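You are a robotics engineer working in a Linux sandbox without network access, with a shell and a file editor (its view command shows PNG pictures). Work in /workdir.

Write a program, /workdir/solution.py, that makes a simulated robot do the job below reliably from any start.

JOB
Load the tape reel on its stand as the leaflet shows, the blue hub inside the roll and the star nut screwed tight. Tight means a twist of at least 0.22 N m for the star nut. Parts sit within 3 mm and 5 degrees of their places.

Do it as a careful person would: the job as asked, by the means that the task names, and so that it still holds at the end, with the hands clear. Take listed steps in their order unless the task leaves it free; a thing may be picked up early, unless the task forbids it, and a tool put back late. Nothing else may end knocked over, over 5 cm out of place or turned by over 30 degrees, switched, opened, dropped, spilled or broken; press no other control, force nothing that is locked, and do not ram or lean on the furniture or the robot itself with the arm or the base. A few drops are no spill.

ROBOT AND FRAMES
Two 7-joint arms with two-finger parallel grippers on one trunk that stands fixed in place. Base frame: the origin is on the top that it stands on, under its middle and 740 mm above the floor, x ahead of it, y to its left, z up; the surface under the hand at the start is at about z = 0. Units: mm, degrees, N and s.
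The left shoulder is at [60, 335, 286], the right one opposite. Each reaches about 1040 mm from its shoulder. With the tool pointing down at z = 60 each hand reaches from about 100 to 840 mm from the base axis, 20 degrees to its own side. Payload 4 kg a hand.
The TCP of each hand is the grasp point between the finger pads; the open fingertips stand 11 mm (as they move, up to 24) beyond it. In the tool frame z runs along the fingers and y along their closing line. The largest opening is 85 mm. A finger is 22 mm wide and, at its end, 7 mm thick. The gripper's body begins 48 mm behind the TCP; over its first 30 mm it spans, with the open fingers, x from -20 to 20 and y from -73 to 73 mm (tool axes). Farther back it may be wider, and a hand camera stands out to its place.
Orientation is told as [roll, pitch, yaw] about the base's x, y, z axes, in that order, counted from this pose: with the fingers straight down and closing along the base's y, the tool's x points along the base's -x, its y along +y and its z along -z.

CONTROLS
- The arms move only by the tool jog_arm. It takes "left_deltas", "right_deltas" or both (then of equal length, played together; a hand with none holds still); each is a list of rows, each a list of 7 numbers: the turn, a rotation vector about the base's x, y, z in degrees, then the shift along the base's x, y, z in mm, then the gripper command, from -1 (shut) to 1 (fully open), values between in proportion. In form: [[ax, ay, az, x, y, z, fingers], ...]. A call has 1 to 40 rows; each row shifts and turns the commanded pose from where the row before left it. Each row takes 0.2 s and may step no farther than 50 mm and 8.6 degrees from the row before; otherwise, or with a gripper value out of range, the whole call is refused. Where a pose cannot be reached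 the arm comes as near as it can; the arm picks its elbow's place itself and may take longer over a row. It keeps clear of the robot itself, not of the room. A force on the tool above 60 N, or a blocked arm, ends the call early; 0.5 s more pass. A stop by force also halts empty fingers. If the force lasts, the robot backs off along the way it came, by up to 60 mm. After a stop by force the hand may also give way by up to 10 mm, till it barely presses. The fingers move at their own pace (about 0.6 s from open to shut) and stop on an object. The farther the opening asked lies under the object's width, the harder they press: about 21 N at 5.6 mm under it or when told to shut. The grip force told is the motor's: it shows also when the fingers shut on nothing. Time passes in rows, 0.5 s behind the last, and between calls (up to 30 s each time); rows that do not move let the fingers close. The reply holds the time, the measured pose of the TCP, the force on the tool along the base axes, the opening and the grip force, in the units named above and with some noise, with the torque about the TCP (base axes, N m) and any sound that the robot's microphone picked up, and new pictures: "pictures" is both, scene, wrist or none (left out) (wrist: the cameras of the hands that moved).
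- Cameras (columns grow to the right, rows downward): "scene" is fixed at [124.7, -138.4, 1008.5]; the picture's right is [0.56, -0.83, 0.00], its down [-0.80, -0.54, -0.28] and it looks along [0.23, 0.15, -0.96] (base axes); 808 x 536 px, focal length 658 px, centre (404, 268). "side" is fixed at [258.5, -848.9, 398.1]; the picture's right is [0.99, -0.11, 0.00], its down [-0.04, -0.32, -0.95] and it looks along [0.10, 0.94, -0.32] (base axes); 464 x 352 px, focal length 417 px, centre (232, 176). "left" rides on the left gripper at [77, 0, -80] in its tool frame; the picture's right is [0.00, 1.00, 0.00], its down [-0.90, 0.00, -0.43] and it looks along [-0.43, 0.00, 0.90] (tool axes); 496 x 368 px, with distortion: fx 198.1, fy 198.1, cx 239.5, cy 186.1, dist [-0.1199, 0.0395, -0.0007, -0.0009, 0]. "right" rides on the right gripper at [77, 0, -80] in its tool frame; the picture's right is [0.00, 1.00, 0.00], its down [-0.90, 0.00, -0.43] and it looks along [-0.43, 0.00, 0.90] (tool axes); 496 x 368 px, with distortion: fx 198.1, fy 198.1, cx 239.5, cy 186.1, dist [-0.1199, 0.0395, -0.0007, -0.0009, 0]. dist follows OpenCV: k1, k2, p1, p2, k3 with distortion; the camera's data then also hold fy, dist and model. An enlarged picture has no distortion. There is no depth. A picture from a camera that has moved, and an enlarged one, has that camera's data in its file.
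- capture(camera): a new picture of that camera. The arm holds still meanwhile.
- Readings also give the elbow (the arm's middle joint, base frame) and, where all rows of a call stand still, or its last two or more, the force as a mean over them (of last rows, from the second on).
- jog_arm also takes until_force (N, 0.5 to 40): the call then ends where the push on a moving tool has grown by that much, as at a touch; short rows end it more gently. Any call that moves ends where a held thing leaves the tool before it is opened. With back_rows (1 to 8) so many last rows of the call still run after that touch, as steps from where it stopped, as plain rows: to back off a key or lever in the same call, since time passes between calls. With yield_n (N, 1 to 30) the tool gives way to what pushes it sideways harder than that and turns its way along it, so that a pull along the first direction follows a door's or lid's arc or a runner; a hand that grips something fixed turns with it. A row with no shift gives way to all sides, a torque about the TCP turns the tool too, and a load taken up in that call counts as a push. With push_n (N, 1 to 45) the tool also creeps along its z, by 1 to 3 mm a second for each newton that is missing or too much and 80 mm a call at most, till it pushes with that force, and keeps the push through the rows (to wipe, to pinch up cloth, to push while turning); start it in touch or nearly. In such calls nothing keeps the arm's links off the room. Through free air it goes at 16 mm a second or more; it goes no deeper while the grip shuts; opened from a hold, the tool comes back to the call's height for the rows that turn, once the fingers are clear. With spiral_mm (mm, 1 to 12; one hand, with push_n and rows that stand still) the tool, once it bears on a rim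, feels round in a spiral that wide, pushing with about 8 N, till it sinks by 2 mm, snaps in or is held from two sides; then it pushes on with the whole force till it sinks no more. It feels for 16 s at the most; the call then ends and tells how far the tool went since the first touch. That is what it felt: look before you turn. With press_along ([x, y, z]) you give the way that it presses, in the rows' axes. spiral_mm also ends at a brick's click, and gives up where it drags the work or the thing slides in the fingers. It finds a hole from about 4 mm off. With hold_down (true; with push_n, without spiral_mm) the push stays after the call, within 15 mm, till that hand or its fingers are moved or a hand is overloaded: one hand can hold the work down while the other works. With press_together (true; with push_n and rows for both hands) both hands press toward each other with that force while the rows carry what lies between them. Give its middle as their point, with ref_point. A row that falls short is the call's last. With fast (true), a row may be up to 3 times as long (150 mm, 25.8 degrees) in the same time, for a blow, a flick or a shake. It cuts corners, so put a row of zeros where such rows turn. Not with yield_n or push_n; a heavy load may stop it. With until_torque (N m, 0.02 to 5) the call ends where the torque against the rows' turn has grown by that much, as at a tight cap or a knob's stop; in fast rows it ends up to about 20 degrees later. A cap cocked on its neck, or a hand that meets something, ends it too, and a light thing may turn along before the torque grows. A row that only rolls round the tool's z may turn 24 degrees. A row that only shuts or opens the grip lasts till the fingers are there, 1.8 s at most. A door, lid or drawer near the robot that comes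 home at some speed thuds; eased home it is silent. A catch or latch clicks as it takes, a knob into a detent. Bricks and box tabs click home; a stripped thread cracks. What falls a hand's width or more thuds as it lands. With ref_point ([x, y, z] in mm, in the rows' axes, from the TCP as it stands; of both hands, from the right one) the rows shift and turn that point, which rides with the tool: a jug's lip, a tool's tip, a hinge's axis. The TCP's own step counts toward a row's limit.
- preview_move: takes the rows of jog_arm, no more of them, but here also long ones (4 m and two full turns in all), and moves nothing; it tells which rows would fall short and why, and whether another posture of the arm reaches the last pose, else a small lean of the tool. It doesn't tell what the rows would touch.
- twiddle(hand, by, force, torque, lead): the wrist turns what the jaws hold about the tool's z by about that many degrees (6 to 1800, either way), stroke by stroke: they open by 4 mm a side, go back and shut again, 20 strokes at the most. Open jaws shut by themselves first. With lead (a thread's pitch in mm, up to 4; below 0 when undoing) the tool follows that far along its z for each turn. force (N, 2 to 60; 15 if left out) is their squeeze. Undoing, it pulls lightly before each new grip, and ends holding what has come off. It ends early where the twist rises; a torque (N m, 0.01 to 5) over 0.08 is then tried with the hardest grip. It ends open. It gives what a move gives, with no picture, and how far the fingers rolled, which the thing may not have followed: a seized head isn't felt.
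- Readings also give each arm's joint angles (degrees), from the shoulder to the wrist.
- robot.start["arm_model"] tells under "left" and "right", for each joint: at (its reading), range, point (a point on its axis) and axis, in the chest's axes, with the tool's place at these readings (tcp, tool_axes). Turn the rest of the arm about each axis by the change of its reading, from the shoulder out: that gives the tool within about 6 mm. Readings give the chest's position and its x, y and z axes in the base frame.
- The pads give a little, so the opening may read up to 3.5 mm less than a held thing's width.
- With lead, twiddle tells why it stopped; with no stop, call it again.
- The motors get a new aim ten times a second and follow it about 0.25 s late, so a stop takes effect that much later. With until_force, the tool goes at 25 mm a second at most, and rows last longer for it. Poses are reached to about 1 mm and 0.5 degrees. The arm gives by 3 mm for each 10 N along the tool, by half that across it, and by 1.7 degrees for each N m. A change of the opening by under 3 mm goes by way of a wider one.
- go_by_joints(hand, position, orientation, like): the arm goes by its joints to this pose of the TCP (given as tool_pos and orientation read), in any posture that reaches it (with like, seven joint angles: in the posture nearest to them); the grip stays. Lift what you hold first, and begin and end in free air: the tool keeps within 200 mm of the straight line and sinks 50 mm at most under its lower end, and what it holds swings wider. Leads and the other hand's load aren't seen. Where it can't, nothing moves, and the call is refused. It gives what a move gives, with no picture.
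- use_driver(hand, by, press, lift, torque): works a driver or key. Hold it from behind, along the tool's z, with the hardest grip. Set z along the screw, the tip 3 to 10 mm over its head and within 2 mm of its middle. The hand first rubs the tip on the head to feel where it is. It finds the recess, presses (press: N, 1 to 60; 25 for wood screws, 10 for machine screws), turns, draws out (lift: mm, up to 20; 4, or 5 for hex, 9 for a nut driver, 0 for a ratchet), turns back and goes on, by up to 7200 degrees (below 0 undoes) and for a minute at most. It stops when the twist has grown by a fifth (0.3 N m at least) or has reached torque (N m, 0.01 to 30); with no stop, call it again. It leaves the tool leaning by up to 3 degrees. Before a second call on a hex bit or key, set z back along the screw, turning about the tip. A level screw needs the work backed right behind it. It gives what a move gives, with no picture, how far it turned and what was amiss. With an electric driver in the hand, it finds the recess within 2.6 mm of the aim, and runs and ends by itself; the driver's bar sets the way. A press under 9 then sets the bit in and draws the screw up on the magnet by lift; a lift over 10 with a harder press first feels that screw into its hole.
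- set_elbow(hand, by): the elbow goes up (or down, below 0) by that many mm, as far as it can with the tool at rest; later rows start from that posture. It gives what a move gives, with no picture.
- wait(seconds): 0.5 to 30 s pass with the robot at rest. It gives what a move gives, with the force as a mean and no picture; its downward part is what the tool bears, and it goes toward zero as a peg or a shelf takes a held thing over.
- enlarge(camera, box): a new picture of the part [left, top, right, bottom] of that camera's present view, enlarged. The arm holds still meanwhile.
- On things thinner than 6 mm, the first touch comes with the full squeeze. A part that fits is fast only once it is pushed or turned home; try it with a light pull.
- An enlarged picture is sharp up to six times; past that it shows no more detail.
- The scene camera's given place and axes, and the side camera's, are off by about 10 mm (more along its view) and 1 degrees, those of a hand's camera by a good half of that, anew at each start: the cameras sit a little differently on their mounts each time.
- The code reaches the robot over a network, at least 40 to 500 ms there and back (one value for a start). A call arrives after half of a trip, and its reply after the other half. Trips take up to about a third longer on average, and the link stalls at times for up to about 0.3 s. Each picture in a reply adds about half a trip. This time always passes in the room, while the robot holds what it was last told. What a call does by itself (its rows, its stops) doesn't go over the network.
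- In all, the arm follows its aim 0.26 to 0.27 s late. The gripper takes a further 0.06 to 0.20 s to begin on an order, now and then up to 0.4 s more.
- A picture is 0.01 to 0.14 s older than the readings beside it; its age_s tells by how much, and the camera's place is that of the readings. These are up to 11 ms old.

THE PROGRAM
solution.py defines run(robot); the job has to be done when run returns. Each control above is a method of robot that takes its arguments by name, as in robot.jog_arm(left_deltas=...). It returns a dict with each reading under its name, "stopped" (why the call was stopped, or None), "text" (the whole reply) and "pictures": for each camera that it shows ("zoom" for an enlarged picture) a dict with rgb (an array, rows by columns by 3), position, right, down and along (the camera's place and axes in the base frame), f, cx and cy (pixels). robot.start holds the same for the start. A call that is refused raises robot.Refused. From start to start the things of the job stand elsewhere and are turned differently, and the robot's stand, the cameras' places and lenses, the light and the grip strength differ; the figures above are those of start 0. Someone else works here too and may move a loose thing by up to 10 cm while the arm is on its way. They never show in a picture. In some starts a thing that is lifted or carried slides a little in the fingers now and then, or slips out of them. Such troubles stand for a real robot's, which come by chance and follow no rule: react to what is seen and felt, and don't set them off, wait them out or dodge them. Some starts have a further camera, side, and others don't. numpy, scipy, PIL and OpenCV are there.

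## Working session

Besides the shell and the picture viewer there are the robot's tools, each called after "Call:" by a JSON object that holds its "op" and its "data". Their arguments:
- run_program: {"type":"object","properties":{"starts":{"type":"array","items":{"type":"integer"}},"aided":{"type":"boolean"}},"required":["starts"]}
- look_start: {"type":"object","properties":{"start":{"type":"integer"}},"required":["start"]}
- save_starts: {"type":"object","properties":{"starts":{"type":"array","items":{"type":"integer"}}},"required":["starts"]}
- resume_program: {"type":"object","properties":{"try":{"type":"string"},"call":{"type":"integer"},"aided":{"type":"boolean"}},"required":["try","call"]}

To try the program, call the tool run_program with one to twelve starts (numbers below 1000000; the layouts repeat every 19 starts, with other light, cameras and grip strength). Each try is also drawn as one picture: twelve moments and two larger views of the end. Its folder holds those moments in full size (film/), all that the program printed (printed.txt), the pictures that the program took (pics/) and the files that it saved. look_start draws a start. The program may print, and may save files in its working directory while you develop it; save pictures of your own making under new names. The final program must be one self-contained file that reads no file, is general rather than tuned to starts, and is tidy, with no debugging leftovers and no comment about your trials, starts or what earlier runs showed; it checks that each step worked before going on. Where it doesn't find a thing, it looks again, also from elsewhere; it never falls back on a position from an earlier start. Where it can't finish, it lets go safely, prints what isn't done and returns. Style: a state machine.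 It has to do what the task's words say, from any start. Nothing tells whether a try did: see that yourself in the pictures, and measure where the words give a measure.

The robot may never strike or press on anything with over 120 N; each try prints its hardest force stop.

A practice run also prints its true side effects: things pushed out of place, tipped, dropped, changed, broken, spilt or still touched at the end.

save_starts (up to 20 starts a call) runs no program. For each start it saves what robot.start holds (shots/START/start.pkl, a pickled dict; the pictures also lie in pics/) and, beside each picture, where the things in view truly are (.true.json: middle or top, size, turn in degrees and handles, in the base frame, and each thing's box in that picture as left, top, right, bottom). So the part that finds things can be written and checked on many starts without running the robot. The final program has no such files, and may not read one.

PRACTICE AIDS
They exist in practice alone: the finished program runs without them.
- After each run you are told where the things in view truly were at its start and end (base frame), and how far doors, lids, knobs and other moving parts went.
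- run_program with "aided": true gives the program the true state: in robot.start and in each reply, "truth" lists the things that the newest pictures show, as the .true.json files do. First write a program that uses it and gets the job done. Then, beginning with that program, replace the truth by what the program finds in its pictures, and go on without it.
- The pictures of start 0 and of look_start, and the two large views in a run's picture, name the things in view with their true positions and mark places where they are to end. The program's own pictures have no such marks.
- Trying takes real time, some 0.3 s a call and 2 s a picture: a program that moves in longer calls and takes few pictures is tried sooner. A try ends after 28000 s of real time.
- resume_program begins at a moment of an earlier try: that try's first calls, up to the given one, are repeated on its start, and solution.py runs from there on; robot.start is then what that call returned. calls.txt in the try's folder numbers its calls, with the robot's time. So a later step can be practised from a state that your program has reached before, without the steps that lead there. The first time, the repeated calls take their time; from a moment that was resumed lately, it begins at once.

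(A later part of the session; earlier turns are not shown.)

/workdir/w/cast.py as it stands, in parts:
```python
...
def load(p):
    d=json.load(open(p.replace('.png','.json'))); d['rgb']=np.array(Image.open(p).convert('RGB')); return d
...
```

Call:
{"op": "run_program", "data": {"starts": [109,110,111,112,113,114,115,116,117,118,119,120], "aided": false}}

```text
start 109: the program ran to its end; ended at 700 s after 321 calls; force stops 0; side effects: none; picture: runs/039_start109/film.png
truly, at the start (base frame, mm): cork brake ring middle [186.0, 198.0, 5.0], turned 155.0 degrees; grey flange middle [253.0, 439.0, 8.0], turned 0.0 degrees; fresh tape roll middle [451.0, 232.0, 10.0], turned 8.0 degrees; blue core hub middle [399.0, 95.0, 17.0], turned -131.0 degrees; white flange middle [371.0, -172.0, 8.0], turned 26.0 degrees; thrust collar middle [407.0, 425.0, 6.0], turned -138.0 degrees; star nut middle [143.0, 30.0, 11.0], turned 102.0 degrees; leaflet middle [648.0, 248.0, 133.0], turned -95.0 degrees
truly, at the end (base frame, mm): cork brake ring middle [332.0, 190.0, 35.0], turned 151.0 degrees; grey flange middle [332.0, 190.0, 48.0], turned 6.0 degrees; fresh tape roll middle [332.0, 190.0, 53.0], turned 8.0 degrees; blue core hub middle [332.0, 190.0, 60.0], turned -131.0 degrees; white flange middle [332.0, 191.0, 71.0], turned 26.0 degrees; thrust collar middle [332.0, 190.0, 85.0], turned -138.0 degrees; star nut middle [332.0, 190.0, 101.0], turned -175.0 degrees
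grasp: the grey flange is no longer where it was
The reel is loaded and the star nut is tight.

start 110: the program ran to its end; ended at 731 s after 344 calls; force stops 0; side effects: none; picture: runs/039_start110/film.png
truly, at the start (base frame, mm): cork brake ring middle [450.0, -151.0, 5.0], turned -176.0 degrees; grey flange middle [190.0, -134.0, 8.0], turned 158.0 degrees; fresh tape roll middle [212.0, 83.0, 10.0], turned 128.0 degrees; blue core hub middle [614.0, -2.0, 17.0], turned -86.0 degrees; white flange middle [790.0, -65.0, 8.0], turned -72.0 degrees; thrust collar middle [408.0, 129.0, 6.0], turned 166.0 degrees; star nut middle [693.0, 140.0, 11.0], turned -142.0 degrees; leaflet middle [576.0, 305.0, 133.0], turned 6.0 degrees
truly, at the end (base frame, mm): cork brake ring middle [460.0, -18.0, 35.0], turned 180.0 degrees; grey flange middle [460.0, -18.0, 48.0], turned 152.0 degrees; fresh tape roll middle [460.0, -18.0, 53.0], turned 128.0 degrees; blue core hub middle [460.0, -18.0, 60.0], turned -86.0 degrees; white flange middle [459.0, -18.0, 71.0], turned -72.0 degrees; thrust collar middle [460.0, -18.0, 85.0], turned 165.0 degrees; star nut middle [460.0, -18.0, 101.0], turned -123.0 degrees; leaflet middle [576.0, 305.0, 133.0], turned 6.0 degrees
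grasp: the grey flange is no longer where it was
The reel is loaded and the star nut is tight.

start 111: the program ran to its end; ended at 757 s after 287 calls; force stops 0; side effects: none; picture: runs/039_start111/film.png
truly, at the start (base frame, mm): cork brake ring middle [442.0, 119.0, 5.0], turned -22.0 degrees; grey flange middle [310.0, -177.0, 8.0], turned -15.0 degrees; fresh tape roll middle [316.0, 25.0, 10.0], turned -12.0 degrees; blue core hub middle [604.0, -35.0, 17.0], turned 61.0 degrees; white flange middle [763.0, 183.0, 8.0], turned -100.0 degrees; thrust collar middle [508.0, -101.0, 6.0], turned 176.0 degrees; star nut middle [705.0, -184.0, 11.0], turned -25.0 degrees; leaflet middle [423.0, 300.0, 133.0], turned 8.0 degrees
truly, at the end (base frame, mm): cork brake ring middle [460.0, -18.0, 35.0], turned -22.0 degrees; grey flange middle [460.0, -18.0, 48.0], turned -16.0 degrees; fresh tape roll middle [461.0, -18.0, 53.0], turned -12.0 degrees; blue core hub middle [460.0, -18.0, 60.0], turned 62.0 degrees; white flange middle [460.0, -18.0, 71.0], turned -100.0 degrees; thrust collar middle [460.0, -18.0, 85.0], turned 176.0 degrees; star nut middle [460.0, -18.0, 101.0], turned 18.0 degrees; leaflet middle [423.0, 300.0, 133.0], turned 8.0 degrees
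The reel is loaded and the star nut is tight.

start 112: the program ran to its end; ended at 789 s after 322 calls; force stops 0; side effects: none; picture: runs/039_start112/film.png
truly, at the start (base frame, mm): cork brake ring middle [318.0, -87.0, 5.0], turned 130.0 degrees; grey flange middle [139.0, -11.0, 8.0], turned -96.0 degrees; fresh tape roll middle [386.0, 86.0, 10.0], turned 167.0 degrees; blue core hub middle [503.0, -165.0, 17.0], turned 77.0 degrees; white flange middle [825.0, -6.0, 8.0], turned -17.0 degrees; thrust collar middle [604.0, -129.0, 6.0], turned 21.0 degrees; star nut middle [695.0, 50.0, 11.0], turned 23.0 degrees; leaflet middle [515.0, 308.0, 133.0], turned -2.0 degrees
truly, at the end (base frame, mm): cork brake ring middle [460.0, -18.0, 35.0], turned 130.0 degrees; grey flange middle [460.0, -18.0, 48.0], turned -95.0 degrees; fresh tape roll middle [460.0, -18.0, 53.0], turned 167.0 degrees; blue core hub middle [460.0, -18.0, 60.0], turned 77.0 degrees; white flange middle [460.0, -18.0, 71.0], turned -17.0 degrees; thrust collar middle [460.0, -18.0, 85.0], turned 21.0 degrees; star nut middle [460.0, -18.0, 101.0], turned 58.0 degrees; leaflet middle [515.0, 308.0, 133.0], turned -2.0 degrees
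The reel is loaded and the star nut is tight.

start 113: the program ran to its end; ended at 673 s after 304 calls; force stops 0; side effects: none; picture: runs/039_start113/film.png
truly, at the start (base frame, mm): cork brake ring middle [567.0, 118.0, 5.0], turned 15.0 degrees; grey flange middle [887.0, 31.0, 8.0], turned 118.0 degrees; fresh tape roll middle [600.0, -91.0, 10.0], turned 178.0 degrees; blue core hub middle [696.0, 27.0, 17.0], turned 171.0 degrees; white flange middle [245.0, 64.0, 8.0], turned -38.0 degrees; thrust collar middle [320.0, -105.0, 6.0], turned 115.0 degrees; star nut middle [475.0, 197.0, 11.0], turned -25.0 degrees; leaflet middle [453.0, -281.0, 133.0], turned -179.0 degrees
truly, at the end (base frame, mm): cork brake ring middle [540.0, 18.0, 35.0], turned 9.0 degrees; grey flange middle [540.0, 18.0, 48.0], turned 117.0 degrees; fresh tape roll middle [540.0, 18.0, 53.0], turned 178.0 degrees; blue core hub middle [540.0, 18.0, 60.0], turned 171.0 degrees; white flange middle [540.0, 18.0, 71.0], turned -38.0 degrees; thrust collar middle [540.0, 18.0, 85.0], turned 114.0 degrees; star nut middle [540.0, 18.0, 101.0], turned -4.0 degrees; leaflet middle [453.0, -281.0, 133.0], turned -179.0 degrees
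The reel is loaded and the star nut is tight.

start 114: the program ran to its end; ended at 622 s after 290 calls; force stops 0; side effects: none; picture: runs/039_start114/film.png
truly, at the start (base frame, mm): cork brake ring middle [434.0, 265.0, 5.0], turned 2.0 degrees; grey flange middle [141.0, 116.0, 8.0], turned 73.0 degrees; fresh tape roll middle [445.0, 114.0, 10.0], turned 163.0 degrees; blue core hub middle [428.0, -29.0, 17.0], turned -91.0 degrees; white flange middle [331.0, -289.0, 8.0], turned -20.0 degrees; thrust collar middle [220.0, -46.0, 6.0], turned 100.0 degrees; star nut middle [485.0, -113.0, 11.0], turned -89.0 degrees; leaflet middle [658.0, -108.0, 133.0], turned -87.0 degrees
truly, at the end (base frame, mm): cork brake ring middle [332.0, -110.0, 35.0], turned 3.0 degrees; grey flange middle [332.0, -110.0, 48.0], turned 72.0 degrees; fresh tape roll middle [332.0, -110.0, 53.0], turned 163.0 degrees; blue core hub middle [332.0, -110.0, 60.0], turned -91.0 degrees; white flange middle [332.0, -110.0, 71.0], turned -20.0 degrees; thrust collar middle [332.0, -110.0, 85.0], turned 99.0 degrees; star nut middle [332.0, -110.0, 101.0], turned -44.0 degrees
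The reel is loaded and the star nut is tight.

start 115: the program ran to its end; ended at 723 s after 297 calls; force stops 0; side effects: none; picture: runs/039_start115/film.png
truly, at the start (base frame, mm): cork brake ring middle [305.0, 64.0, 5.0], turned 22.0 degrees; grey flange middle [462.0, 530.0, 8.0], turned -108.0 degrees; fresh tape roll middle [370.0, 345.0, 10.0], turned -114.0 degrees; blue core hub middle [209.0, 383.0, 17.0], turned -179.0 degrees; white flange middle [155.0, -130.0, 8.0], turned -103.0 degrees; thrust collar middle [399.0, 52.0, 6.0], turned 32.0 degrees; star nut middle [362.0, -36.0, 11.0], turned -64.0 degrees; leaflet middle [649.0, 178.0, 133.0], turned -87.0 degrees
truly, at the end (base frame, mm): cork brake ring middle [332.0, 190.0, 35.0], turned 21.0 degrees; grey flange middle [332.0, 190.0, 48.0], turned -108.0 degrees; fresh tape roll middle [332.0, 190.0, 53.0], turned -114.0 degrees; blue core hub middle [332.0, 190.0, 60.0], turned -179.0 degrees; white flange middle [332.0, 190.0, 71.0], turned -103.0 degrees; thrust collar middle [332.0, 190.0, 85.0], turned 32.0 degrees; star nut middle [332.0, 190.0, 101.0], turned -19.0 degrees
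The reel is loaded and the star nut is tight.

start 116: the program ran to its end; ended at 661 s after 310 calls; force stops 0; side effects: none; picture: runs/039_start116/film.png
truly, at the start (base frame, mm): cork brake ring middle [311.0, -79.0, 5.0], turned -166.0 degrees; grey flange middle [165.0, -100.0, 8.0], turned 161.0 degrees; fresh tape roll middle [234.0, 86.0, 10.0], turned 157.0 degrees; blue core hub middle [694.0, 107.0, 17.0], turned 117.0 degrees; white flange middle [813.0, -134.0, 8.0], turned 177.0 degrees; thrust collar middle [634.0, -31.0, 6.0], turned -51.0 degrees; star nut middle [410.0, 76.0, 11.0], turned 49.0 degrees; leaflet middle [455.0, 311.0, 133.0], turned 5.0 degrees
truly, at the end (base frame, mm): cork brake ring middle [460.0, -18.0, 35.0], turned -166.0 degrees; grey flange middle [460.0, -18.0, 48.0], turned 161.0 degrees; fresh tape roll middle [460.0, -19.0, 53.0], turned 157.0 degrees; blue core hub middle [460.0, -18.0, 60.0], turned 117.0 degrees; white flange middle [460.0, -19.0, 71.0], turned 177.0 degrees; thrust collar middle [460.0, -18.0, 85.0], turned -51.0 degrees; star nut middle [460.0, -18.0, 101.0], turned 15.0 degrees; leaflet middle [455.0, 311.0, 133.0], turned 5.0 degrees
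The reel is loaded and the star nut is tight.

start 117: the program ran to its end; ended at 719 s after 305 calls; force stops 0; side effects: none; picture: runs/039_start117/film.png
truly, at the start (base frame, mm): cork brake ring middle [430.0, 130.0, 5.0], turned -133.0 degrees; grey flange middle [248.0, 307.0, 8.0], turned -81.0 degrees; fresh tape roll middle [448.0, 277.0, 10.0], turned -73.0 degrees; blue core hub middle [205.0, -13.0, 17.0], turned -1.0 degrees; white flange middle [296.0, -269.0, 8.0], turned -111.0 degrees; thrust collar middle [210.0, 133.0, 6.0], turned 38.0 degrees; star nut middle [469.0, -86.0, 11.0], turned 3.0 degrees; leaflet middle [659.0, 33.0, 133.0], turned -86.0 degrees
truly, at the end (base frame, mm): cork brake ring middle [332.0, 90.0, 35.0], turned -124.0 degrees; grey flange middle [332.0, 90.0, 48.0], turned -81.0 degrees; fresh tape roll middle [332.0, 90.0, 53.0], turned -73.0 degrees; blue core hub middle [332.0, 90.0, 60.0], turned -1.0 degrees; white flange middle [332.0, 90.0, 71.0], turned -111.0 degrees; thrust collar middle [332.0, 90.0, 85.0], turned 37.0 degrees; star nut middle [332.0, 90.0, 101.0], turned 56.0 degrees
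The reel is loaded and the star nut is tight.

start 118: the program ran to its end; ended at 674 s after 319 calls; force stops 0; side effects: none; picture: runs/039_start118/film.png
truly, at the start (base frame, mm): cork brake ring middle [276.0, 242.0, 5.0], turned 146.0 degrees; grey flange middle [361.0, 387.0, 8.0], turned -94.0 degrees; fresh tape roll middle [410.0, 228.0, 10.0], turned -91.0 degrees; blue core hub middle [186.0, 89.0, 17.0], turned -152.0 degrees; white flange middle [574.0, -203.0, 8.0], turned 132.0 degrees; thrust collar middle [445.0, -49.0, 6.0], turned 104.0 degrees; star nut middle [414.0, 62.0, 11.0], turned -19.0 degrees; leaflet middle [632.0, 155.0, 133.0], turned -81.0 degrees
truly, at the end (base frame, mm): cork brake ring middle [332.0, 90.0, 35.0], turned 145.0 degrees; grey flange middle [332.0, 90.0, 48.0], turned -94.0 degrees; fresh tape roll middle [332.0, 90.0, 53.0], turned -91.0 degrees; blue core hub middle [332.0, 90.0, 60.0], turned -152.0 degrees; white flange middle [332.0, 90.0, 71.0], turned 132.0 degrees; thrust collar middle [332.0, 90.0, 85.0], turned 104.0 degrees; star nut middle [332.0, 90.0, 101.0], turned 97.0 degrees
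grasp: the white flange is no longer where it was
The reel is loaded and the star nut is tight.

start 119: the program ran to its end; ended at 661 s after 293 calls; force stops 0; side effects: none; picture: runs/039_start119/film.png
truly, at the start (base frame, mm): cork brake ring middle [421.0, 99.0, 5.0], turned -20.0 degrees; grey flange middle [241.0, -217.0, 8.0], turned 22.0 degrees; fresh tape roll middle [312.0, 98.0, 10.0], turned -174.0 degrees; blue core hub middle [529.0, -209.0, 17.0], turned 30.0 degrees; white flange middle [756.0, 171.0, 8.0], turned 175.0 degrees; thrust collar middle [568.0, -48.0, 6.0], turned -49.0 degrees; star nut middle [596.0, 49.0, 11.0], turned -105.0 degrees; leaflet middle [408.0, 313.0, 133.0], turned -5.0 degrees
truly, at the end (base frame, mm): cork brake ring middle [460.0, -18.0, 35.0], turned -20.0 degrees; grey flange middle [460.0, -18.0, 48.0], turned 22.0 degrees; fresh tape roll middle [460.0, -18.0, 53.0], turned -174.0 degrees; blue core hub middle [460.0, -18.0, 60.0], turned 30.0 degrees; white flange middle [460.0, -19.0, 71.0], turned 175.0 degrees; thrust collar middle [460.0, -18.0, 85.0], turned -50.0 degrees; star nut middle [460.0, -18.0, 101.0], turned -121.0 degrees; leaflet middle [408.0, 313.0, 133.0], turned -5.0 degrees
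The reel is loaded and the star nut is tight.

start 120: the program ran to its end; ended at 685 s after 292 calls; force stops 0; side effects: none; picture: runs/039_start120/film.png
truly, at the start (base frame, mm): cork brake ring middle [434.0, -139.0, 5.0], turned 36.0 degrees; grey flange middle [191.0, -7.0, 8.0], turned -40.0 degrees; fresh tape roll middle [426.0, 119.0, 10.0], turned -179.0 degrees; blue core hub middle [680.0, -101.0, 17.0], turned -106.0 degrees; white flange middle [731.0, 70.0, 8.0], turned -104.0 degrees; thrust collar middle [560.0, 83.0, 6.0], turned 33.0 degrees; star nut middle [517.0, -150.0, 11.0], turned 145.0 degrees; leaflet middle [435.0, 317.0, 133.0], turned -4.0 degrees
truly, at the end (base frame, mm): cork brake ring middle [460.0, -18.0, 35.0], turned 32.0 degrees; grey flange middle [460.0, -18.0, 48.0], turned -40.0 degrees; fresh tape roll middle [460.0, -18.0, 53.0], turned -179.0 degrees; blue core hub middle [460.0, -18.0, 60.0], turned -106.0 degrees; white flange middle [460.0, -18.0, 71.0], turned -105.0 degrees; thrust collar middle [460.0, -18.0, 85.0], turned 33.0 degrees; star nut middle [460.0, -18.0, 101.0], turned 177.0 degrees; leaflet middle [435.0, 317.0, 133.0], turned -4.0 degrees
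The reel is loaded and the star nut is tight.
```

View /workdir/runs/039_start110/film.png

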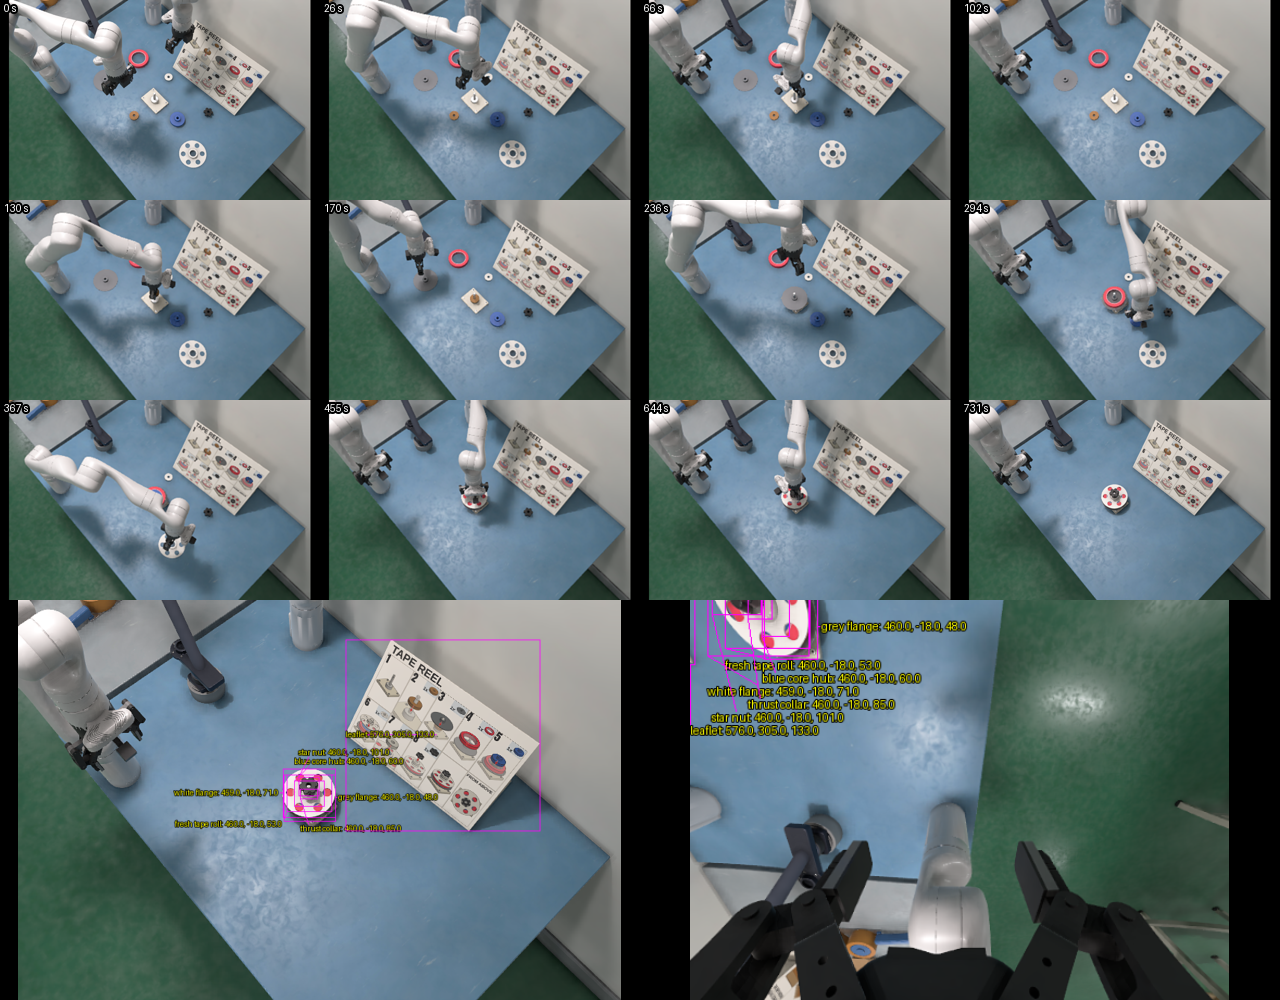

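Call:
{"op": "run_program", "data": {"starts": [97,121,122,123,124,125,126,127,128,129,130,131], "aided": false}}

```text
start 97: the program ran to its end; ended at 756 s after 321 calls; force stops 0; side effects: none; picture: runs/040_start97/film.png
truly, at the start (base frame, mm): cork brake ring middle [311.0, -79.0, 5.0], turned -166.0 degrees; grey flange middle [165.0, -100.0, 8.0], turned 161.0 degrees; fresh tape roll middle [234.0, 86.0, 10.0], turned 157.0 degrees; blue core hub middle [694.0, 107.0, 17.0], turned 117.0 degrees; white flange middle [813.0, -134.0, 8.0], turned 177.0 degrees; thrust collar middle [634.0, -31.0, 6.0], turned -51.0 degrees; star nut middle [410.0, 76.0, 11.0], turned 49.0 degrees; leaflet middle [455.0, 311.0, 133.0], turned 5.0 degrees
truly, at the end (base frame, mm): cork brake ring middle [460.0, -18.0, 35.0], turned -165.0 degrees; grey flange middle [460.0, -18.0, 48.0], turned 161.0 degrees; fresh tape roll middle [460.0, -18.0, 53.0], turned 157.0 degrees; blue core hub middle [460.0, -18.0, 60.0], turned 117.0 degrees; white flange middle [461.0, -18.0, 71.0], turned 177.0 degrees; thrust collar middle [460.0, -18.0, 85.0], turned -52.0 degrees; star nut middle [460.0, -18.0, 101.0], turned 17.0 degrees; leaflet middle [455.0, 311.0, 133.0], turned 5.0 degrees
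The reel is loaded and the star nut is tight.

start 121: the program ran to its end; ended at 860 s after 398 calls; force stops 0; side effects: none; picture: runs/040_start121/film.png
truly, at the start (base frame, mm): cork brake ring middle [465.0, 214.0, 5.0], turned -2.0 degrees; grey flange middle [420.0, 380.0, 8.0], turned 26.0 degrees; fresh tape roll middle [447.0, -7.0, 10.0], turned 81.0 degrees; blue core hub middle [230.0, 192.0, 17.0], turned -118.0 degrees; white flange middle [307.0, -226.0, 8.0], turned 16.0 degrees; thrust collar middle [196.0, -33.0, 6.0], turned -146.0 degrees; star nut middle [211.0, 76.0, 11.0], turned -17.0 degrees; leaflet middle [654.0, 117.0, 133.0], turned -89.0 degrees
truly, at the end (base frame, mm): cork brake ring middle [332.0, 90.0, 35.0], turned 1.0 degrees; grey flange middle [332.0, 90.0, 48.0], turned 24.0 degrees; fresh tape roll middle [332.0, 90.0, 53.0], turned 81.0 degrees; blue core hub middle [332.0, 90.0, 60.0], turned -116.0 degrees; white flange middle [332.0, 90.0, 71.0], turned 15.0 degrees; thrust collar middle [332.0, 90.0, 85.0], turned -148.0 degrees; star nut middle [332.0, 90.0, 101.0], turned 118.0 degrees
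carry: the left arm was stopped: stopped in row 8 (left hand): the held thing left the tool; the commanded pose is now the measured one
grasp: the white flange is no longer where it was
carry: the white flange is no longer between the fingers
carry: the right arm was stopped: stopped in row 6 (right hand): the held thing left the tool; the commanded pose is now the measured one
carry: the right arm was stopped: stopped in row 7 (right hand): the held thing left the tool; the commanded pose is now the measured one
The reel is loaded and the star nut is tight.

start 122: the program ran to its end; ended at 669 s after 299 calls; force stops 0; side effects: none; picture: runs/040_start122/film.png
truly, at the start (base frame, mm): cork brake ring middle [440.0, 93.0, 5.0], turned 147.0 degrees; grey flange middle [446.0, 424.0, 8.0], turned 107.0 degrees; fresh tape roll middle [216.0, 242.0, 10.0], turned 35.0 degrees; blue core hub middle [156.0, 92.0, 17.0], turned -10.0 degrees; white flange middle [477.0, -276.0, 8.0], turned 40.0 degrees; thrust collar middle [153.0, 0.0, 6.0], turned 147.0 degrees; star nut middle [371.0, 211.0, 11.0], turned -102.0 degrees; leaflet middle [660.0, 61.0, 133.0], turned -93.0 degrees
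truly, at the end (base frame, mm): cork brake ring middle [332.0, 90.0, 35.0], turned 150.0 degrees; grey flange middle [332.0, 90.0, 48.0], turned 107.0 degrees; fresh tape roll middle [332.0, 90.0, 53.0], turned 34.0 degrees; blue core hub middle [332.0, 90.0, 60.0], turned -11.0 degrees; white flange middle [332.0, 90.0, 71.0], turned 40.0 degrees; thrust collar middle [332.0, 90.0, 85.0], turned 149.0 degrees; star nut middle [332.0, 90.0, 101.0], turned 177.0 degrees
The reel is loaded and the star nut is tight.

start 123: the program ran to its end; ended at 649 s after 305 calls; force stops 0; side effects: none; picture: runs/040_start123/film.png
truly, at the start (base frame, mm): cork brake ring middle [185.0, 222.0, 5.0], turned 135.0 degrees; grey flange middle [271.0, 467.0, 8.0], turned -60.0 degrees; fresh tape roll middle [384.0, 297.0, 10.0], turned 94.0 degrees; blue core hub middle [400.0, 160.0, 17.0], turned -138.0 degrees; white flange middle [324.0, -286.0, 8.0], turned 34.0 degrees; thrust collar middle [377.0, -62.0, 6.0], turned -134.0 degrees; star nut middle [285.0, -12.0, 11.0], turned 147.0 degrees; leaflet middle [580.0, 67.0, 133.0], turned -89.0 degrees
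truly, at the end (base frame, mm): grey flange middle [282.0, 140.0, 48.0], turned -60.0 degrees; fresh tape roll middle [282.0, 140.0, 53.0], turned 93.0 degrees; blue core hub middle [282.0, 140.0, 60.0], turned -138.0 degrees; white flange middle [283.0, 140.0, 71.0], turned 34.0 degrees; thrust collar middle [282.0, 140.0, 85.0], turned -134.0 degrees; star nut middle [282.0, 140.0, 101.0], turned 163.0 degrees
The reel is loaded and the star nut is tight.

start 124: the program ran to its end; ended at 645 s after 289 calls; force stops 0; side effects: none; picture: runs/040_start124/film.png
truly, at the start (base frame, mm): cork brake ring middle [511.0, -98.0, 5.0], turned 98.0 degrees; grey flange middle [713.0, 148.0, 8.0], turned -120.0 degrees; fresh tape roll middle [695.0, -48.0, 10.0], turned 180.0 degrees; blue core hub middle [551.0, 127.0, 17.0], turned 129.0 degrees; white flange middle [241.0, -60.0, 8.0], turned 21.0 degrees; thrust collar middle [398.0, 127.0, 6.0], turned 141.0 degrees; star nut middle [392.0, -25.0, 11.0], turned -24.0 degrees; leaflet middle [500.0, -320.0, 133.0], turned -177.0 degrees
truly, at the end (base frame, mm): cork brake ring middle [540.0, 18.0, 35.0], turned 97.0 degrees; grey flange middle [540.0, 18.0, 48.0], turned -120.0 degrees; fresh tape roll middle [540.0, 18.0, 53.0], turned 180.0 degrees; blue core hub middle [540.0, 18.0, 60.0], turned 129.0 degrees; white flange middle [540.0, 18.0, 71.0], turned 20.0 degrees; thrust collar middle [540.0, 18.0, 85.0], turned 140.0 degrees; star nut middle [540.0, 18.0, 101.0], turned 4.0 degrees; leaflet middle [500.0, -320.0, 133.0], turned -177.0 degrees
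The reel is loaded and the star nut is tight.

start 125: the program ran to its end; ended at 752 s after 337 calls; force stops 0; side effects: none; picture: runs/040_start125/film.png
truly, at the start (base frame, mm): cork brake ring middle [173.0, 243.0, 5.0], turned 30.0 degrees; grey flange middle [316.0, 420.0, 8.0], turned -103.0 degrees; fresh tape roll middle [422.0, 250.0, 10.0], turned -90.0 degrees; blue core hub middle [221.0, -26.0, 17.0], turned -173.0 degrees; white flange middle [447.0, -217.0, 8.0], turned -132.0 degrees; thrust collar middle [234.0, 125.0, 6.0], turned -36.0 degrees; star nut middle [471.0, 106.0, 11.0], turned -116.0 degrees; leaflet middle [668.0, 119.0, 133.0], turned -86.0 degrees
truly, at the end (base frame, mm): cork brake ring middle [332.0, 90.0, 35.0], turned 14.0 degrees; grey flange middle [332.0, 90.0, 48.0], turned -103.0 degrees; fresh tape roll middle [332.0, 90.0, 53.0], turned -90.0 degrees; blue core hub middle [332.0, 90.0, 60.0], turned -173.0 degrees; white flange middle [333.0, 90.0, 71.0], turned -132.0 degrees; thrust collar middle [332.0, 90.0, 85.0], turned -36.0 degrees; star nut middle [332.0, 90.0, 101.0], turned -125.0 degrees
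verify: the tape roll is off the middle
The reel is loaded and the star nut is tight.

start 126: the program ran to its end; ended at 734 s after 335 calls; force stops 0; side effects: none; picture: runs/040_start126/film.png
truly, at the start (base frame, mm): cork brake ring middle [440.0, -192.0, 5.0], turned -87.0 degrees; grey flange middle [211.0, -185.0, 8.0], turned -159.0 degrees; fresh tape roll middle [244.0, 66.0, 10.0], turned 13.0 degrees; blue core hub middle [702.0, -13.0, 17.0], turned 71.0 degrees; white flange middle [866.0, -69.0, 8.0], turned -130.0 degrees; thrust collar middle [599.0, -104.0, 6.0], turned -109.0 degrees; star nut middle [378.0, 95.0, 11.0], turned -157.0 degrees; leaflet middle [529.0, 281.0, 133.0], turned -3.0 degrees
truly, at the end (base frame, mm): cork brake ring middle [460.0, -18.0, 35.0], turned -86.0 degrees; grey flange middle [460.0, -18.0, 48.0], turned -159.0 degrees; fresh tape roll middle [460.0, -18.0, 53.0], turned 14.0 degrees; blue core hub middle [460.0, -18.0, 60.0], turned 71.0 degrees; white flange middle [459.0, -18.0, 71.0], turned -127.0 degrees; thrust collar middle [460.0, -18.0, 85.0], turned -109.0 degrees; star nut middle [460.0, -18.0, 101.0], turned -122.0 degrees; leaflet middle [529.0, 281.0, 133.0], turned -3.0 degrees
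carry: the right arm was stopped: stopped in row 8 (right hand): the held thing left the tool; the commanded pose is now the measured one
The reel is loaded and the star nut is tight.

start 127: the program ran to its end; ended at 964 s after 387 calls; force stops 0; side effects: none; picture: runs/040_start127/film.png
truly, at the start (base frame, mm): cork brake ring middle [237.0, 26.0, 5.0], turned 84.0 degrees; grey flange middle [188.0, 293.0, 8.0], turned -89.0 degrees; fresh tape roll middle [408.0, 276.0, 10.0], turned 179.0 degrees; blue core hub middle [344.0, -51.0, 17.0], turned 88.0 degrees; white flange middle [300.0, -219.0, 8.0], turned -131.0 degrees; thrust collar middle [474.0, 90.0, 6.0], turned -161.0 degrees; star nut middle [191.0, 113.0, 11.0], turned -164.0 degrees; leaflet middle [643.0, 199.0, 133.0], turned -82.0 degrees
truly, at the end (base frame, mm): cork brake ring middle [332.0, 90.0, 35.0], turned 84.0 degrees; grey flange middle [332.0, 90.0, 48.0], turned -90.0 degrees; fresh tape roll middle [332.0, 90.0, 53.0], turned 178.0 degrees; blue core hub middle [332.0, 90.0, 60.0], turned 88.0 degrees; white flange middle [332.0, 89.0, 71.0], turned -134.0 degrees; thrust collar middle [332.0, 90.0, 85.0], turned -161.0 degrees; star nut middle [332.0, 90.0, 101.0], turned -3.0 degrees
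seat: the grey flange doesn't go down to its seat
grasp: the star nut is no longer where it was
The reel is loaded and the star nut is tight.

start 128: the program ran to its end; ended at 671 s after 297 calls; force stops 0; side effects: none; picture: runs/040_start128/film.png
truly, at the start (base frame, mm): cork brake ring middle [186.0, 198.0, 5.0], turned 155.0 degrees; grey flange middle [253.0, 439.0, 8.0], turned 0.0 degrees; fresh tape roll middle [451.0, 232.0, 10.0], turned 8.0 degrees; blue core hub middle [399.0, 95.0, 17.0], turned -131.0 degrees; white flange middle [370.0, -172.0, 8.0], turned 26.0 degrees; thrust collar middle [408.0, 425.0, 6.0], turned -138.0 degrees; star nut middle [143.0, 30.0, 11.0], turned 102.0 degrees; leaflet middle [648.0, 248.0, 133.0], turned -95.0 degrees
truly, at the end (base frame, mm): cork brake ring middle [332.0, 190.0, 35.0], turned 154.0 degrees; grey flange middle [332.0, 190.0, 48.0], turned 0.0 degrees; fresh tape roll middle [332.0, 190.0, 53.0], turned 8.0 degrees; blue core hub middle [332.0, 190.0, 60.0], turned -132.0 degrees; white flange middle [332.0, 191.0, 71.0], turned 26.0 degrees; thrust collar middle [332.0, 190.0, 85.0], turned -138.0 degrees; star nut middle [332.0, 190.0, 101.0], turned -171.0 degrees
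The reel is loaded and the star nut is tight.

start 129: the program ran to its end; ended at 731 s after 332 calls; force stops 0; side effects: none; picture: runs/040_start129/film.png
truly, at the start (base frame, mm): cork brake ring middle [450.0, -151.0, 5.0], turned -176.0 degrees; grey flange middle [190.0, -134.0, 8.0], turned 158.0 degrees; fresh tape roll middle [212.0, 83.0, 10.0], turned 128.0 degrees; blue core hub middle [614.0, -2.0, 17.0], turned -86.0 degrees; white flange middle [790.0, -65.0, 8.0], turned -72.0 degrees; thrust collar middle [408.0, 129.0, 6.0], turned 166.0 degrees; star nut middle [693.0, 140.0, 11.0], turned -142.0 degrees; leaflet middle [576.0, 305.0, 133.0], turned 6.0 degrees
truly, at the end (base frame, mm): cork brake ring middle [460.0, -18.0, 35.0], turned -178.0 degrees; grey flange middle [460.0, -18.0, 48.0], turned 159.0 degrees; fresh tape roll middle [460.0, -18.0, 53.0], turned 129.0 degrees; blue core hub middle [460.0, -18.0, 60.0], turned -86.0 degrees; white flange middle [460.0, -18.0, 71.0], turned -72.0 degrees; thrust collar middle [460.0, -18.0, 85.0], turned 165.0 degrees; star nut middle [460.0, -18.0, 101.0], turned -122.0 degrees; leaflet middle [576.0, 305.0, 133.0], turned 6.0 degrees
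grasp: the cork ring is no longer where it was
The reel is loaded and the star nut is tight.

start 130: the program ran to its end; ended at 690 s after 302 calls; force stops 0; side effects: none; picture: runs/040_start130/film.png
truly, at the start (base frame, mm): cork brake ring middle [442.0, 119.0, 5.0], turned -22.0 degrees; grey flange middle [310.0, -177.0, 8.0], turned -15.0 degrees; fresh tape roll middle [316.0, 25.0, 10.0], turned -12.0 degrees; blue core hub middle [604.0, -35.0, 17.0], turned 61.0 degrees; white flange middle [763.0, 183.0, 8.0], turned -100.0 degrees; thrust collar middle [508.0, -101.0, 6.0], turned 176.0 degrees; star nut middle [705.0, -184.0, 11.0], turned -25.0 degrees; leaflet middle [423.0, 300.0, 133.0], turned 8.0 degrees
truly, at the end (base frame, mm): cork brake ring middle [460.0, -18.0, 35.0], turned -21.0 degrees; grey flange middle [460.0, -18.0, 48.0], turned -15.0 degrees; fresh tape roll middle [460.0, -18.0, 53.0], turned -12.0 degrees; blue core hub middle [460.0, -19.0, 60.0], turned 68.0 degrees; white flange middle [460.0, -19.0, 71.0], turned -96.0 degrees; thrust collar middle [460.0, -18.0, 85.0], turned 176.0 degrees; star nut middle [460.0, -18.0, 101.0], turned 17.0 degrees; leaflet middle [423.0, 300.0, 133.0], turned 8.0 degrees
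carry: the blue hub is no longer between the fingers
The reel is loaded and the star nut is tight.

start 131: the program ran to its end; ended at 781 s after 326 calls; force stops 0; side effects: none; picture: runs/040_start131/film.png
truly, at the start (base frame, mm): cork brake ring middle [318.0, -87.0, 5.0], turned 130.0 degrees; grey flange middle [139.0, -11.0, 8.0], turned -96.0 degrees; fresh tape roll middle [386.0, 86.0, 10.0], turned 167.0 degrees; blue core hub middle [503.0, -165.0, 17.0], turned 77.0 degrees; white flange middle [825.0, -6.0, 8.0], turned -17.0 degrees; thrust collar middle [604.0, -129.0, 6.0], turned 21.0 degrees; star nut middle [695.0, 50.0, 11.0], turned 23.0 degrees; leaflet middle [515.0, 308.0, 133.0], turned -2.0 degrees
truly, at the end (base frame, mm): cork brake ring middle [460.0, -18.0, 35.0], turned 130.0 degrees; grey flange middle [460.0, -18.0, 48.0], turned -96.0 degrees; fresh tape roll middle [460.0, -18.0, 53.0], turned 167.0 degrees; blue core hub middle [460.0, -18.0, 60.0], turned 76.0 degrees; white flange middle [461.0, -18.0, 71.0], turned -18.0 degrees; thrust collar middle [460.0, -18.0, 85.0], turned 21.0 degrees; star nut middle [460.0, -18.0, 101.0], turned 57.0 degrees; leaflet middle [515.0, 308.0, 133.0], turned -2.0 degrees
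The reel is loaded and the star nut is tight.
```

View /workdir/runs/040_start123/film.png

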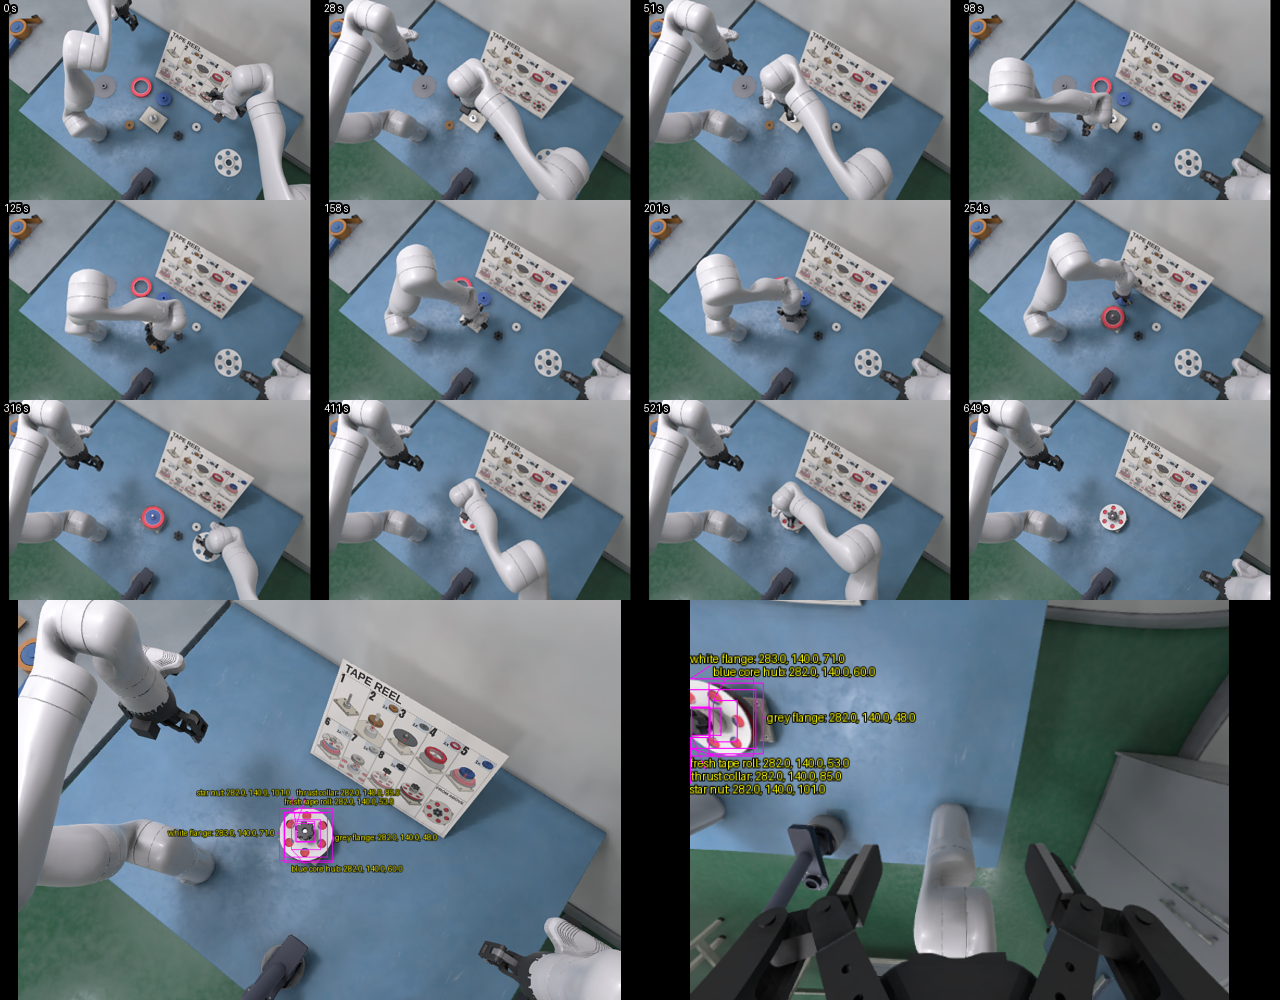

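View /workdir/runs/040_start127/film.png

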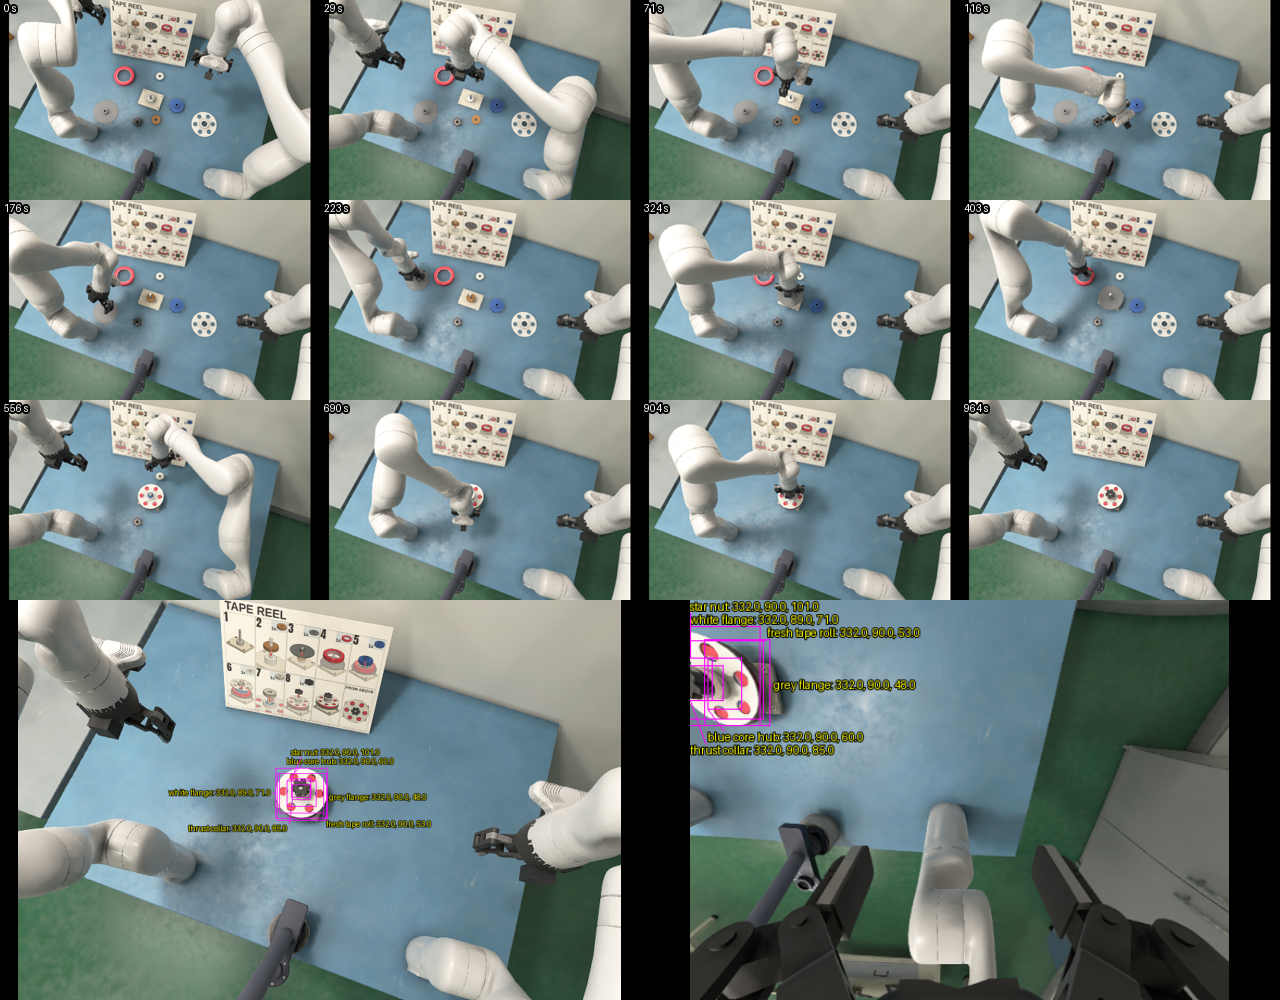

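```bash
cd /workdir && ls runs/040_start127 runs/040_start127/pics | head -80; sed -n 55,125p runs/040_start127/calls.txt | cut -c1-220
```

```text
runs/040_start127:
calls.txt
film
film.png
pics
printed.txt
solution.py

runs/040_start127/pics:
000_left.json
000_left.png
000_right.json
000_right.png
000_scene.json
000_scene.png
000_side.json
000_side.png
007_scene.json
007_scene.png
008_left.json
008_left.png
009_right.json
009_right.png
013_zoom.json
013_zoom.png
015_zoom.json
015_zoom.png
018_zoom.json
018_zoom.png
021_zoom.json
021_zoom.png
023_zoom.json
023_zoom.png
035_zoom.json
035_zoom.png
037_zoom.json
037_zoom.png
040_zoom.json
040_zoom.png
042_zoom.json
042_zoom.png
045_zoom.json
045_zoom.png
049_left.json
049_left.png
050_zoom.json
050_zoom.png
056_zoom.json
056_zoom.png
062_zoom.json
062_zoom.png
066_zoom.json
066_zoom.png
084_zoom.json
084_zoom.png
087_left.json
087_left.png
088_zoom.json
088_zoom.png
092_zoom.json
092_zoom.png
098_zoom.json
098_zoom.png
110_left.json
110_left.png
111_zoom.json
111_zoom.png
115_zoom.json
115_zoom.png
121_zoom.json
121_zoom.png
127_zoom.json
127_zoom.png
137_zoom.json
137_zoom.png
142_zoom.json
142_zoom.png
150_zoom.json
150_zoom.png
158_zoom.json
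55 145.9 s jog_arm
56 147.0 s jog_arm
57 148.7 s jog_arm
58 155.9 s jog_arm
59 159.4 s jog_arm
60 162.2 s jog_arm
61 163.8 s jog_arm
62 165.6 s jog_arm
63 167.7 s jog_arm
64 169.0 s jog_arm
65 170.1 s jog_arm
66 170.5 s enlarge
67 175.6 s jog_arm
68 176.0 s capture
69 178.2 s enlarge
70 180.4 s jog_arm
71 181.7 s jog_arm
72 184.8 s jog_arm
73 185.2 s enlarge
74 186.6 s jog_arm
75 188.7 s jog_arm
76 190.2 s jog_arm
77 191.7 s jog_arm
78 192.1 s enlarge
79 193.7 s jog_arm
80 196.6 s jog_arm
81 197.9 s jog_arm
82 200.3 s jog_arm
83 201.6 s jog_arm
84 203.5 s jog_arm
85 205.6 s jog_arm
86 207.1 s jog_arm
87 209.9 s jog_arm
88 210.3 s capture
89 212.6 s enlarge
90 214.7 s jog_arm
91 215.9 s jog_arm
92 218.8 s jog_arm
93 219.2 s enlarge
94 220.6 s jog_arm
95 222.7 s jog_arm
96 224.0 s jog_arm
97 225.8 s jog_arm
98 226.2 s enlarge
99 227.7 s jog_arm
100 228.8 s jog_arm
101 231.1 s jog_arm
102 234.8 s jog_arm
103 235.2 s enlarge
104 237.5 s jog_arm
105 238.6 s jog_arm
106 239.7 s jog_arm
107 240.8 s jog_arm
108 244.3 s jog_arm
109 245.6 s jog_arm
110 252.9 s jog_arm
111 256.5 s jog_arm
112 256.9 s enlarge
113 264.6 s jog_arm
114 265.7 s jog_arm
115 266.8 s jog_arm
116 267.1 s enlarge
117 274.9 s jog_arm
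118 276.0 s jog_arm
119 277.8 s jog_arm
120 285.2 s jog_arm
121 286.3 s jog_arm
122 288.2 s jog_arm
123 288.6 s enlarge
124 296.2 s jog_arm
125 297.3 s jog_arm
```

```bash
cd /workdir && sed -n 125,175p runs/040_start127/calls.txt | tr '\n' ';' ; echo; ls runs/040_start127/pics | grep png | sed -n 28,46p | tr '\n' ' '; python - <<'EOF'
import cv2,numpy as np,glob,json
fs=[f for f in sorted(glob.glob('runs/040_start127/pics/*.png')) if 115<=int(f.split('/')[-1][:3])<=215][:12]
ims=[]
for f in fs:
    im=cv2.resize(cv2.imread(f),(400,297)); j=json.load(open(f[:-3]+'json'))
    cv2.putText(im,f.split('/')[-1][:-4]+' '+str([round(x) for x in j['position']]),(5,18),0,.5,(0,255,255),1); ims.append(im)
while len(ims)%3: ims.append(ims[0]*0)
cv2.imwrite('w/m127.png',np.vstack([np.hstack(ims[i:i+3]) for i in range(0,len(ims),3)]))
EOF
```

```text
125 297.3 s jog_arm;126 299.3 s jog_arm;127 306.6 s jog_arm;128 307.7 s jog_arm;129 310.0 s jog_arm;130 310.3 s enlarge;131 318.0 s jog_arm;132 322.2 s jog_arm;133 323.4 s jog_arm;134 326.1 s jog_arm;135 332.6 s jog_arm;136 334.1 s jog_arm;137 336.1 s jog_arm;138 338.1 s jog_arm;139 339.7 s jog_arm;140 342.9 s jog_arm;141 343.2 s capture;142 345.6 s enlarge;143 347.7 s jog_arm;144 349.0 s jog_arm;145 352.2 s jog_arm;146 352.6 s enlarge;147 354.0 s jog_arm;148 356.1 s jog_arm;149 357.4 s jog_arm;150 358.9 s jog_arm;151 359.3 s enlarge;152 362.0 s jog_arm;153 364.7 s jog_arm;154 365.0 s enlarge;155 367.0 s jog_arm;156 368.1 s jog_arm;157 369.2 s jog_arm;158 370.3 s jog_arm;159 371.4 s jog_arm;160 372.5 s jog_arm;161 376.0 s jog_arm;162 379.5 s jog_arm;163 381.7 s jog_arm;164 383.2 s jog_arm;165 385.1 s jog_arm;166 386.4 s jog_arm;167 387.9 s jog_arm;168 389.0 s jog_arm;169 389.4 s enlarge;170 392.7 s jog_arm;171 393.1 s capture;172 395.0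 s enlarge;173 397.1 s jog_arm;174 398.4 s jog_arm;175 401.3 s jog_arm;
110_left.png 111_zoom.png 115_zoom.png 121_zoom.png 127_zoom.png 137_zoom.png 142_zoom.png 150_zoom.png 158_zoom.png 171_left.png 172_zoom.png 176_zoom.png 181_zoom.png 185_zoom.png 201_zoom.png 203_left.png 204_zoom.png 208_zoom.png 215_zoom.png 
```

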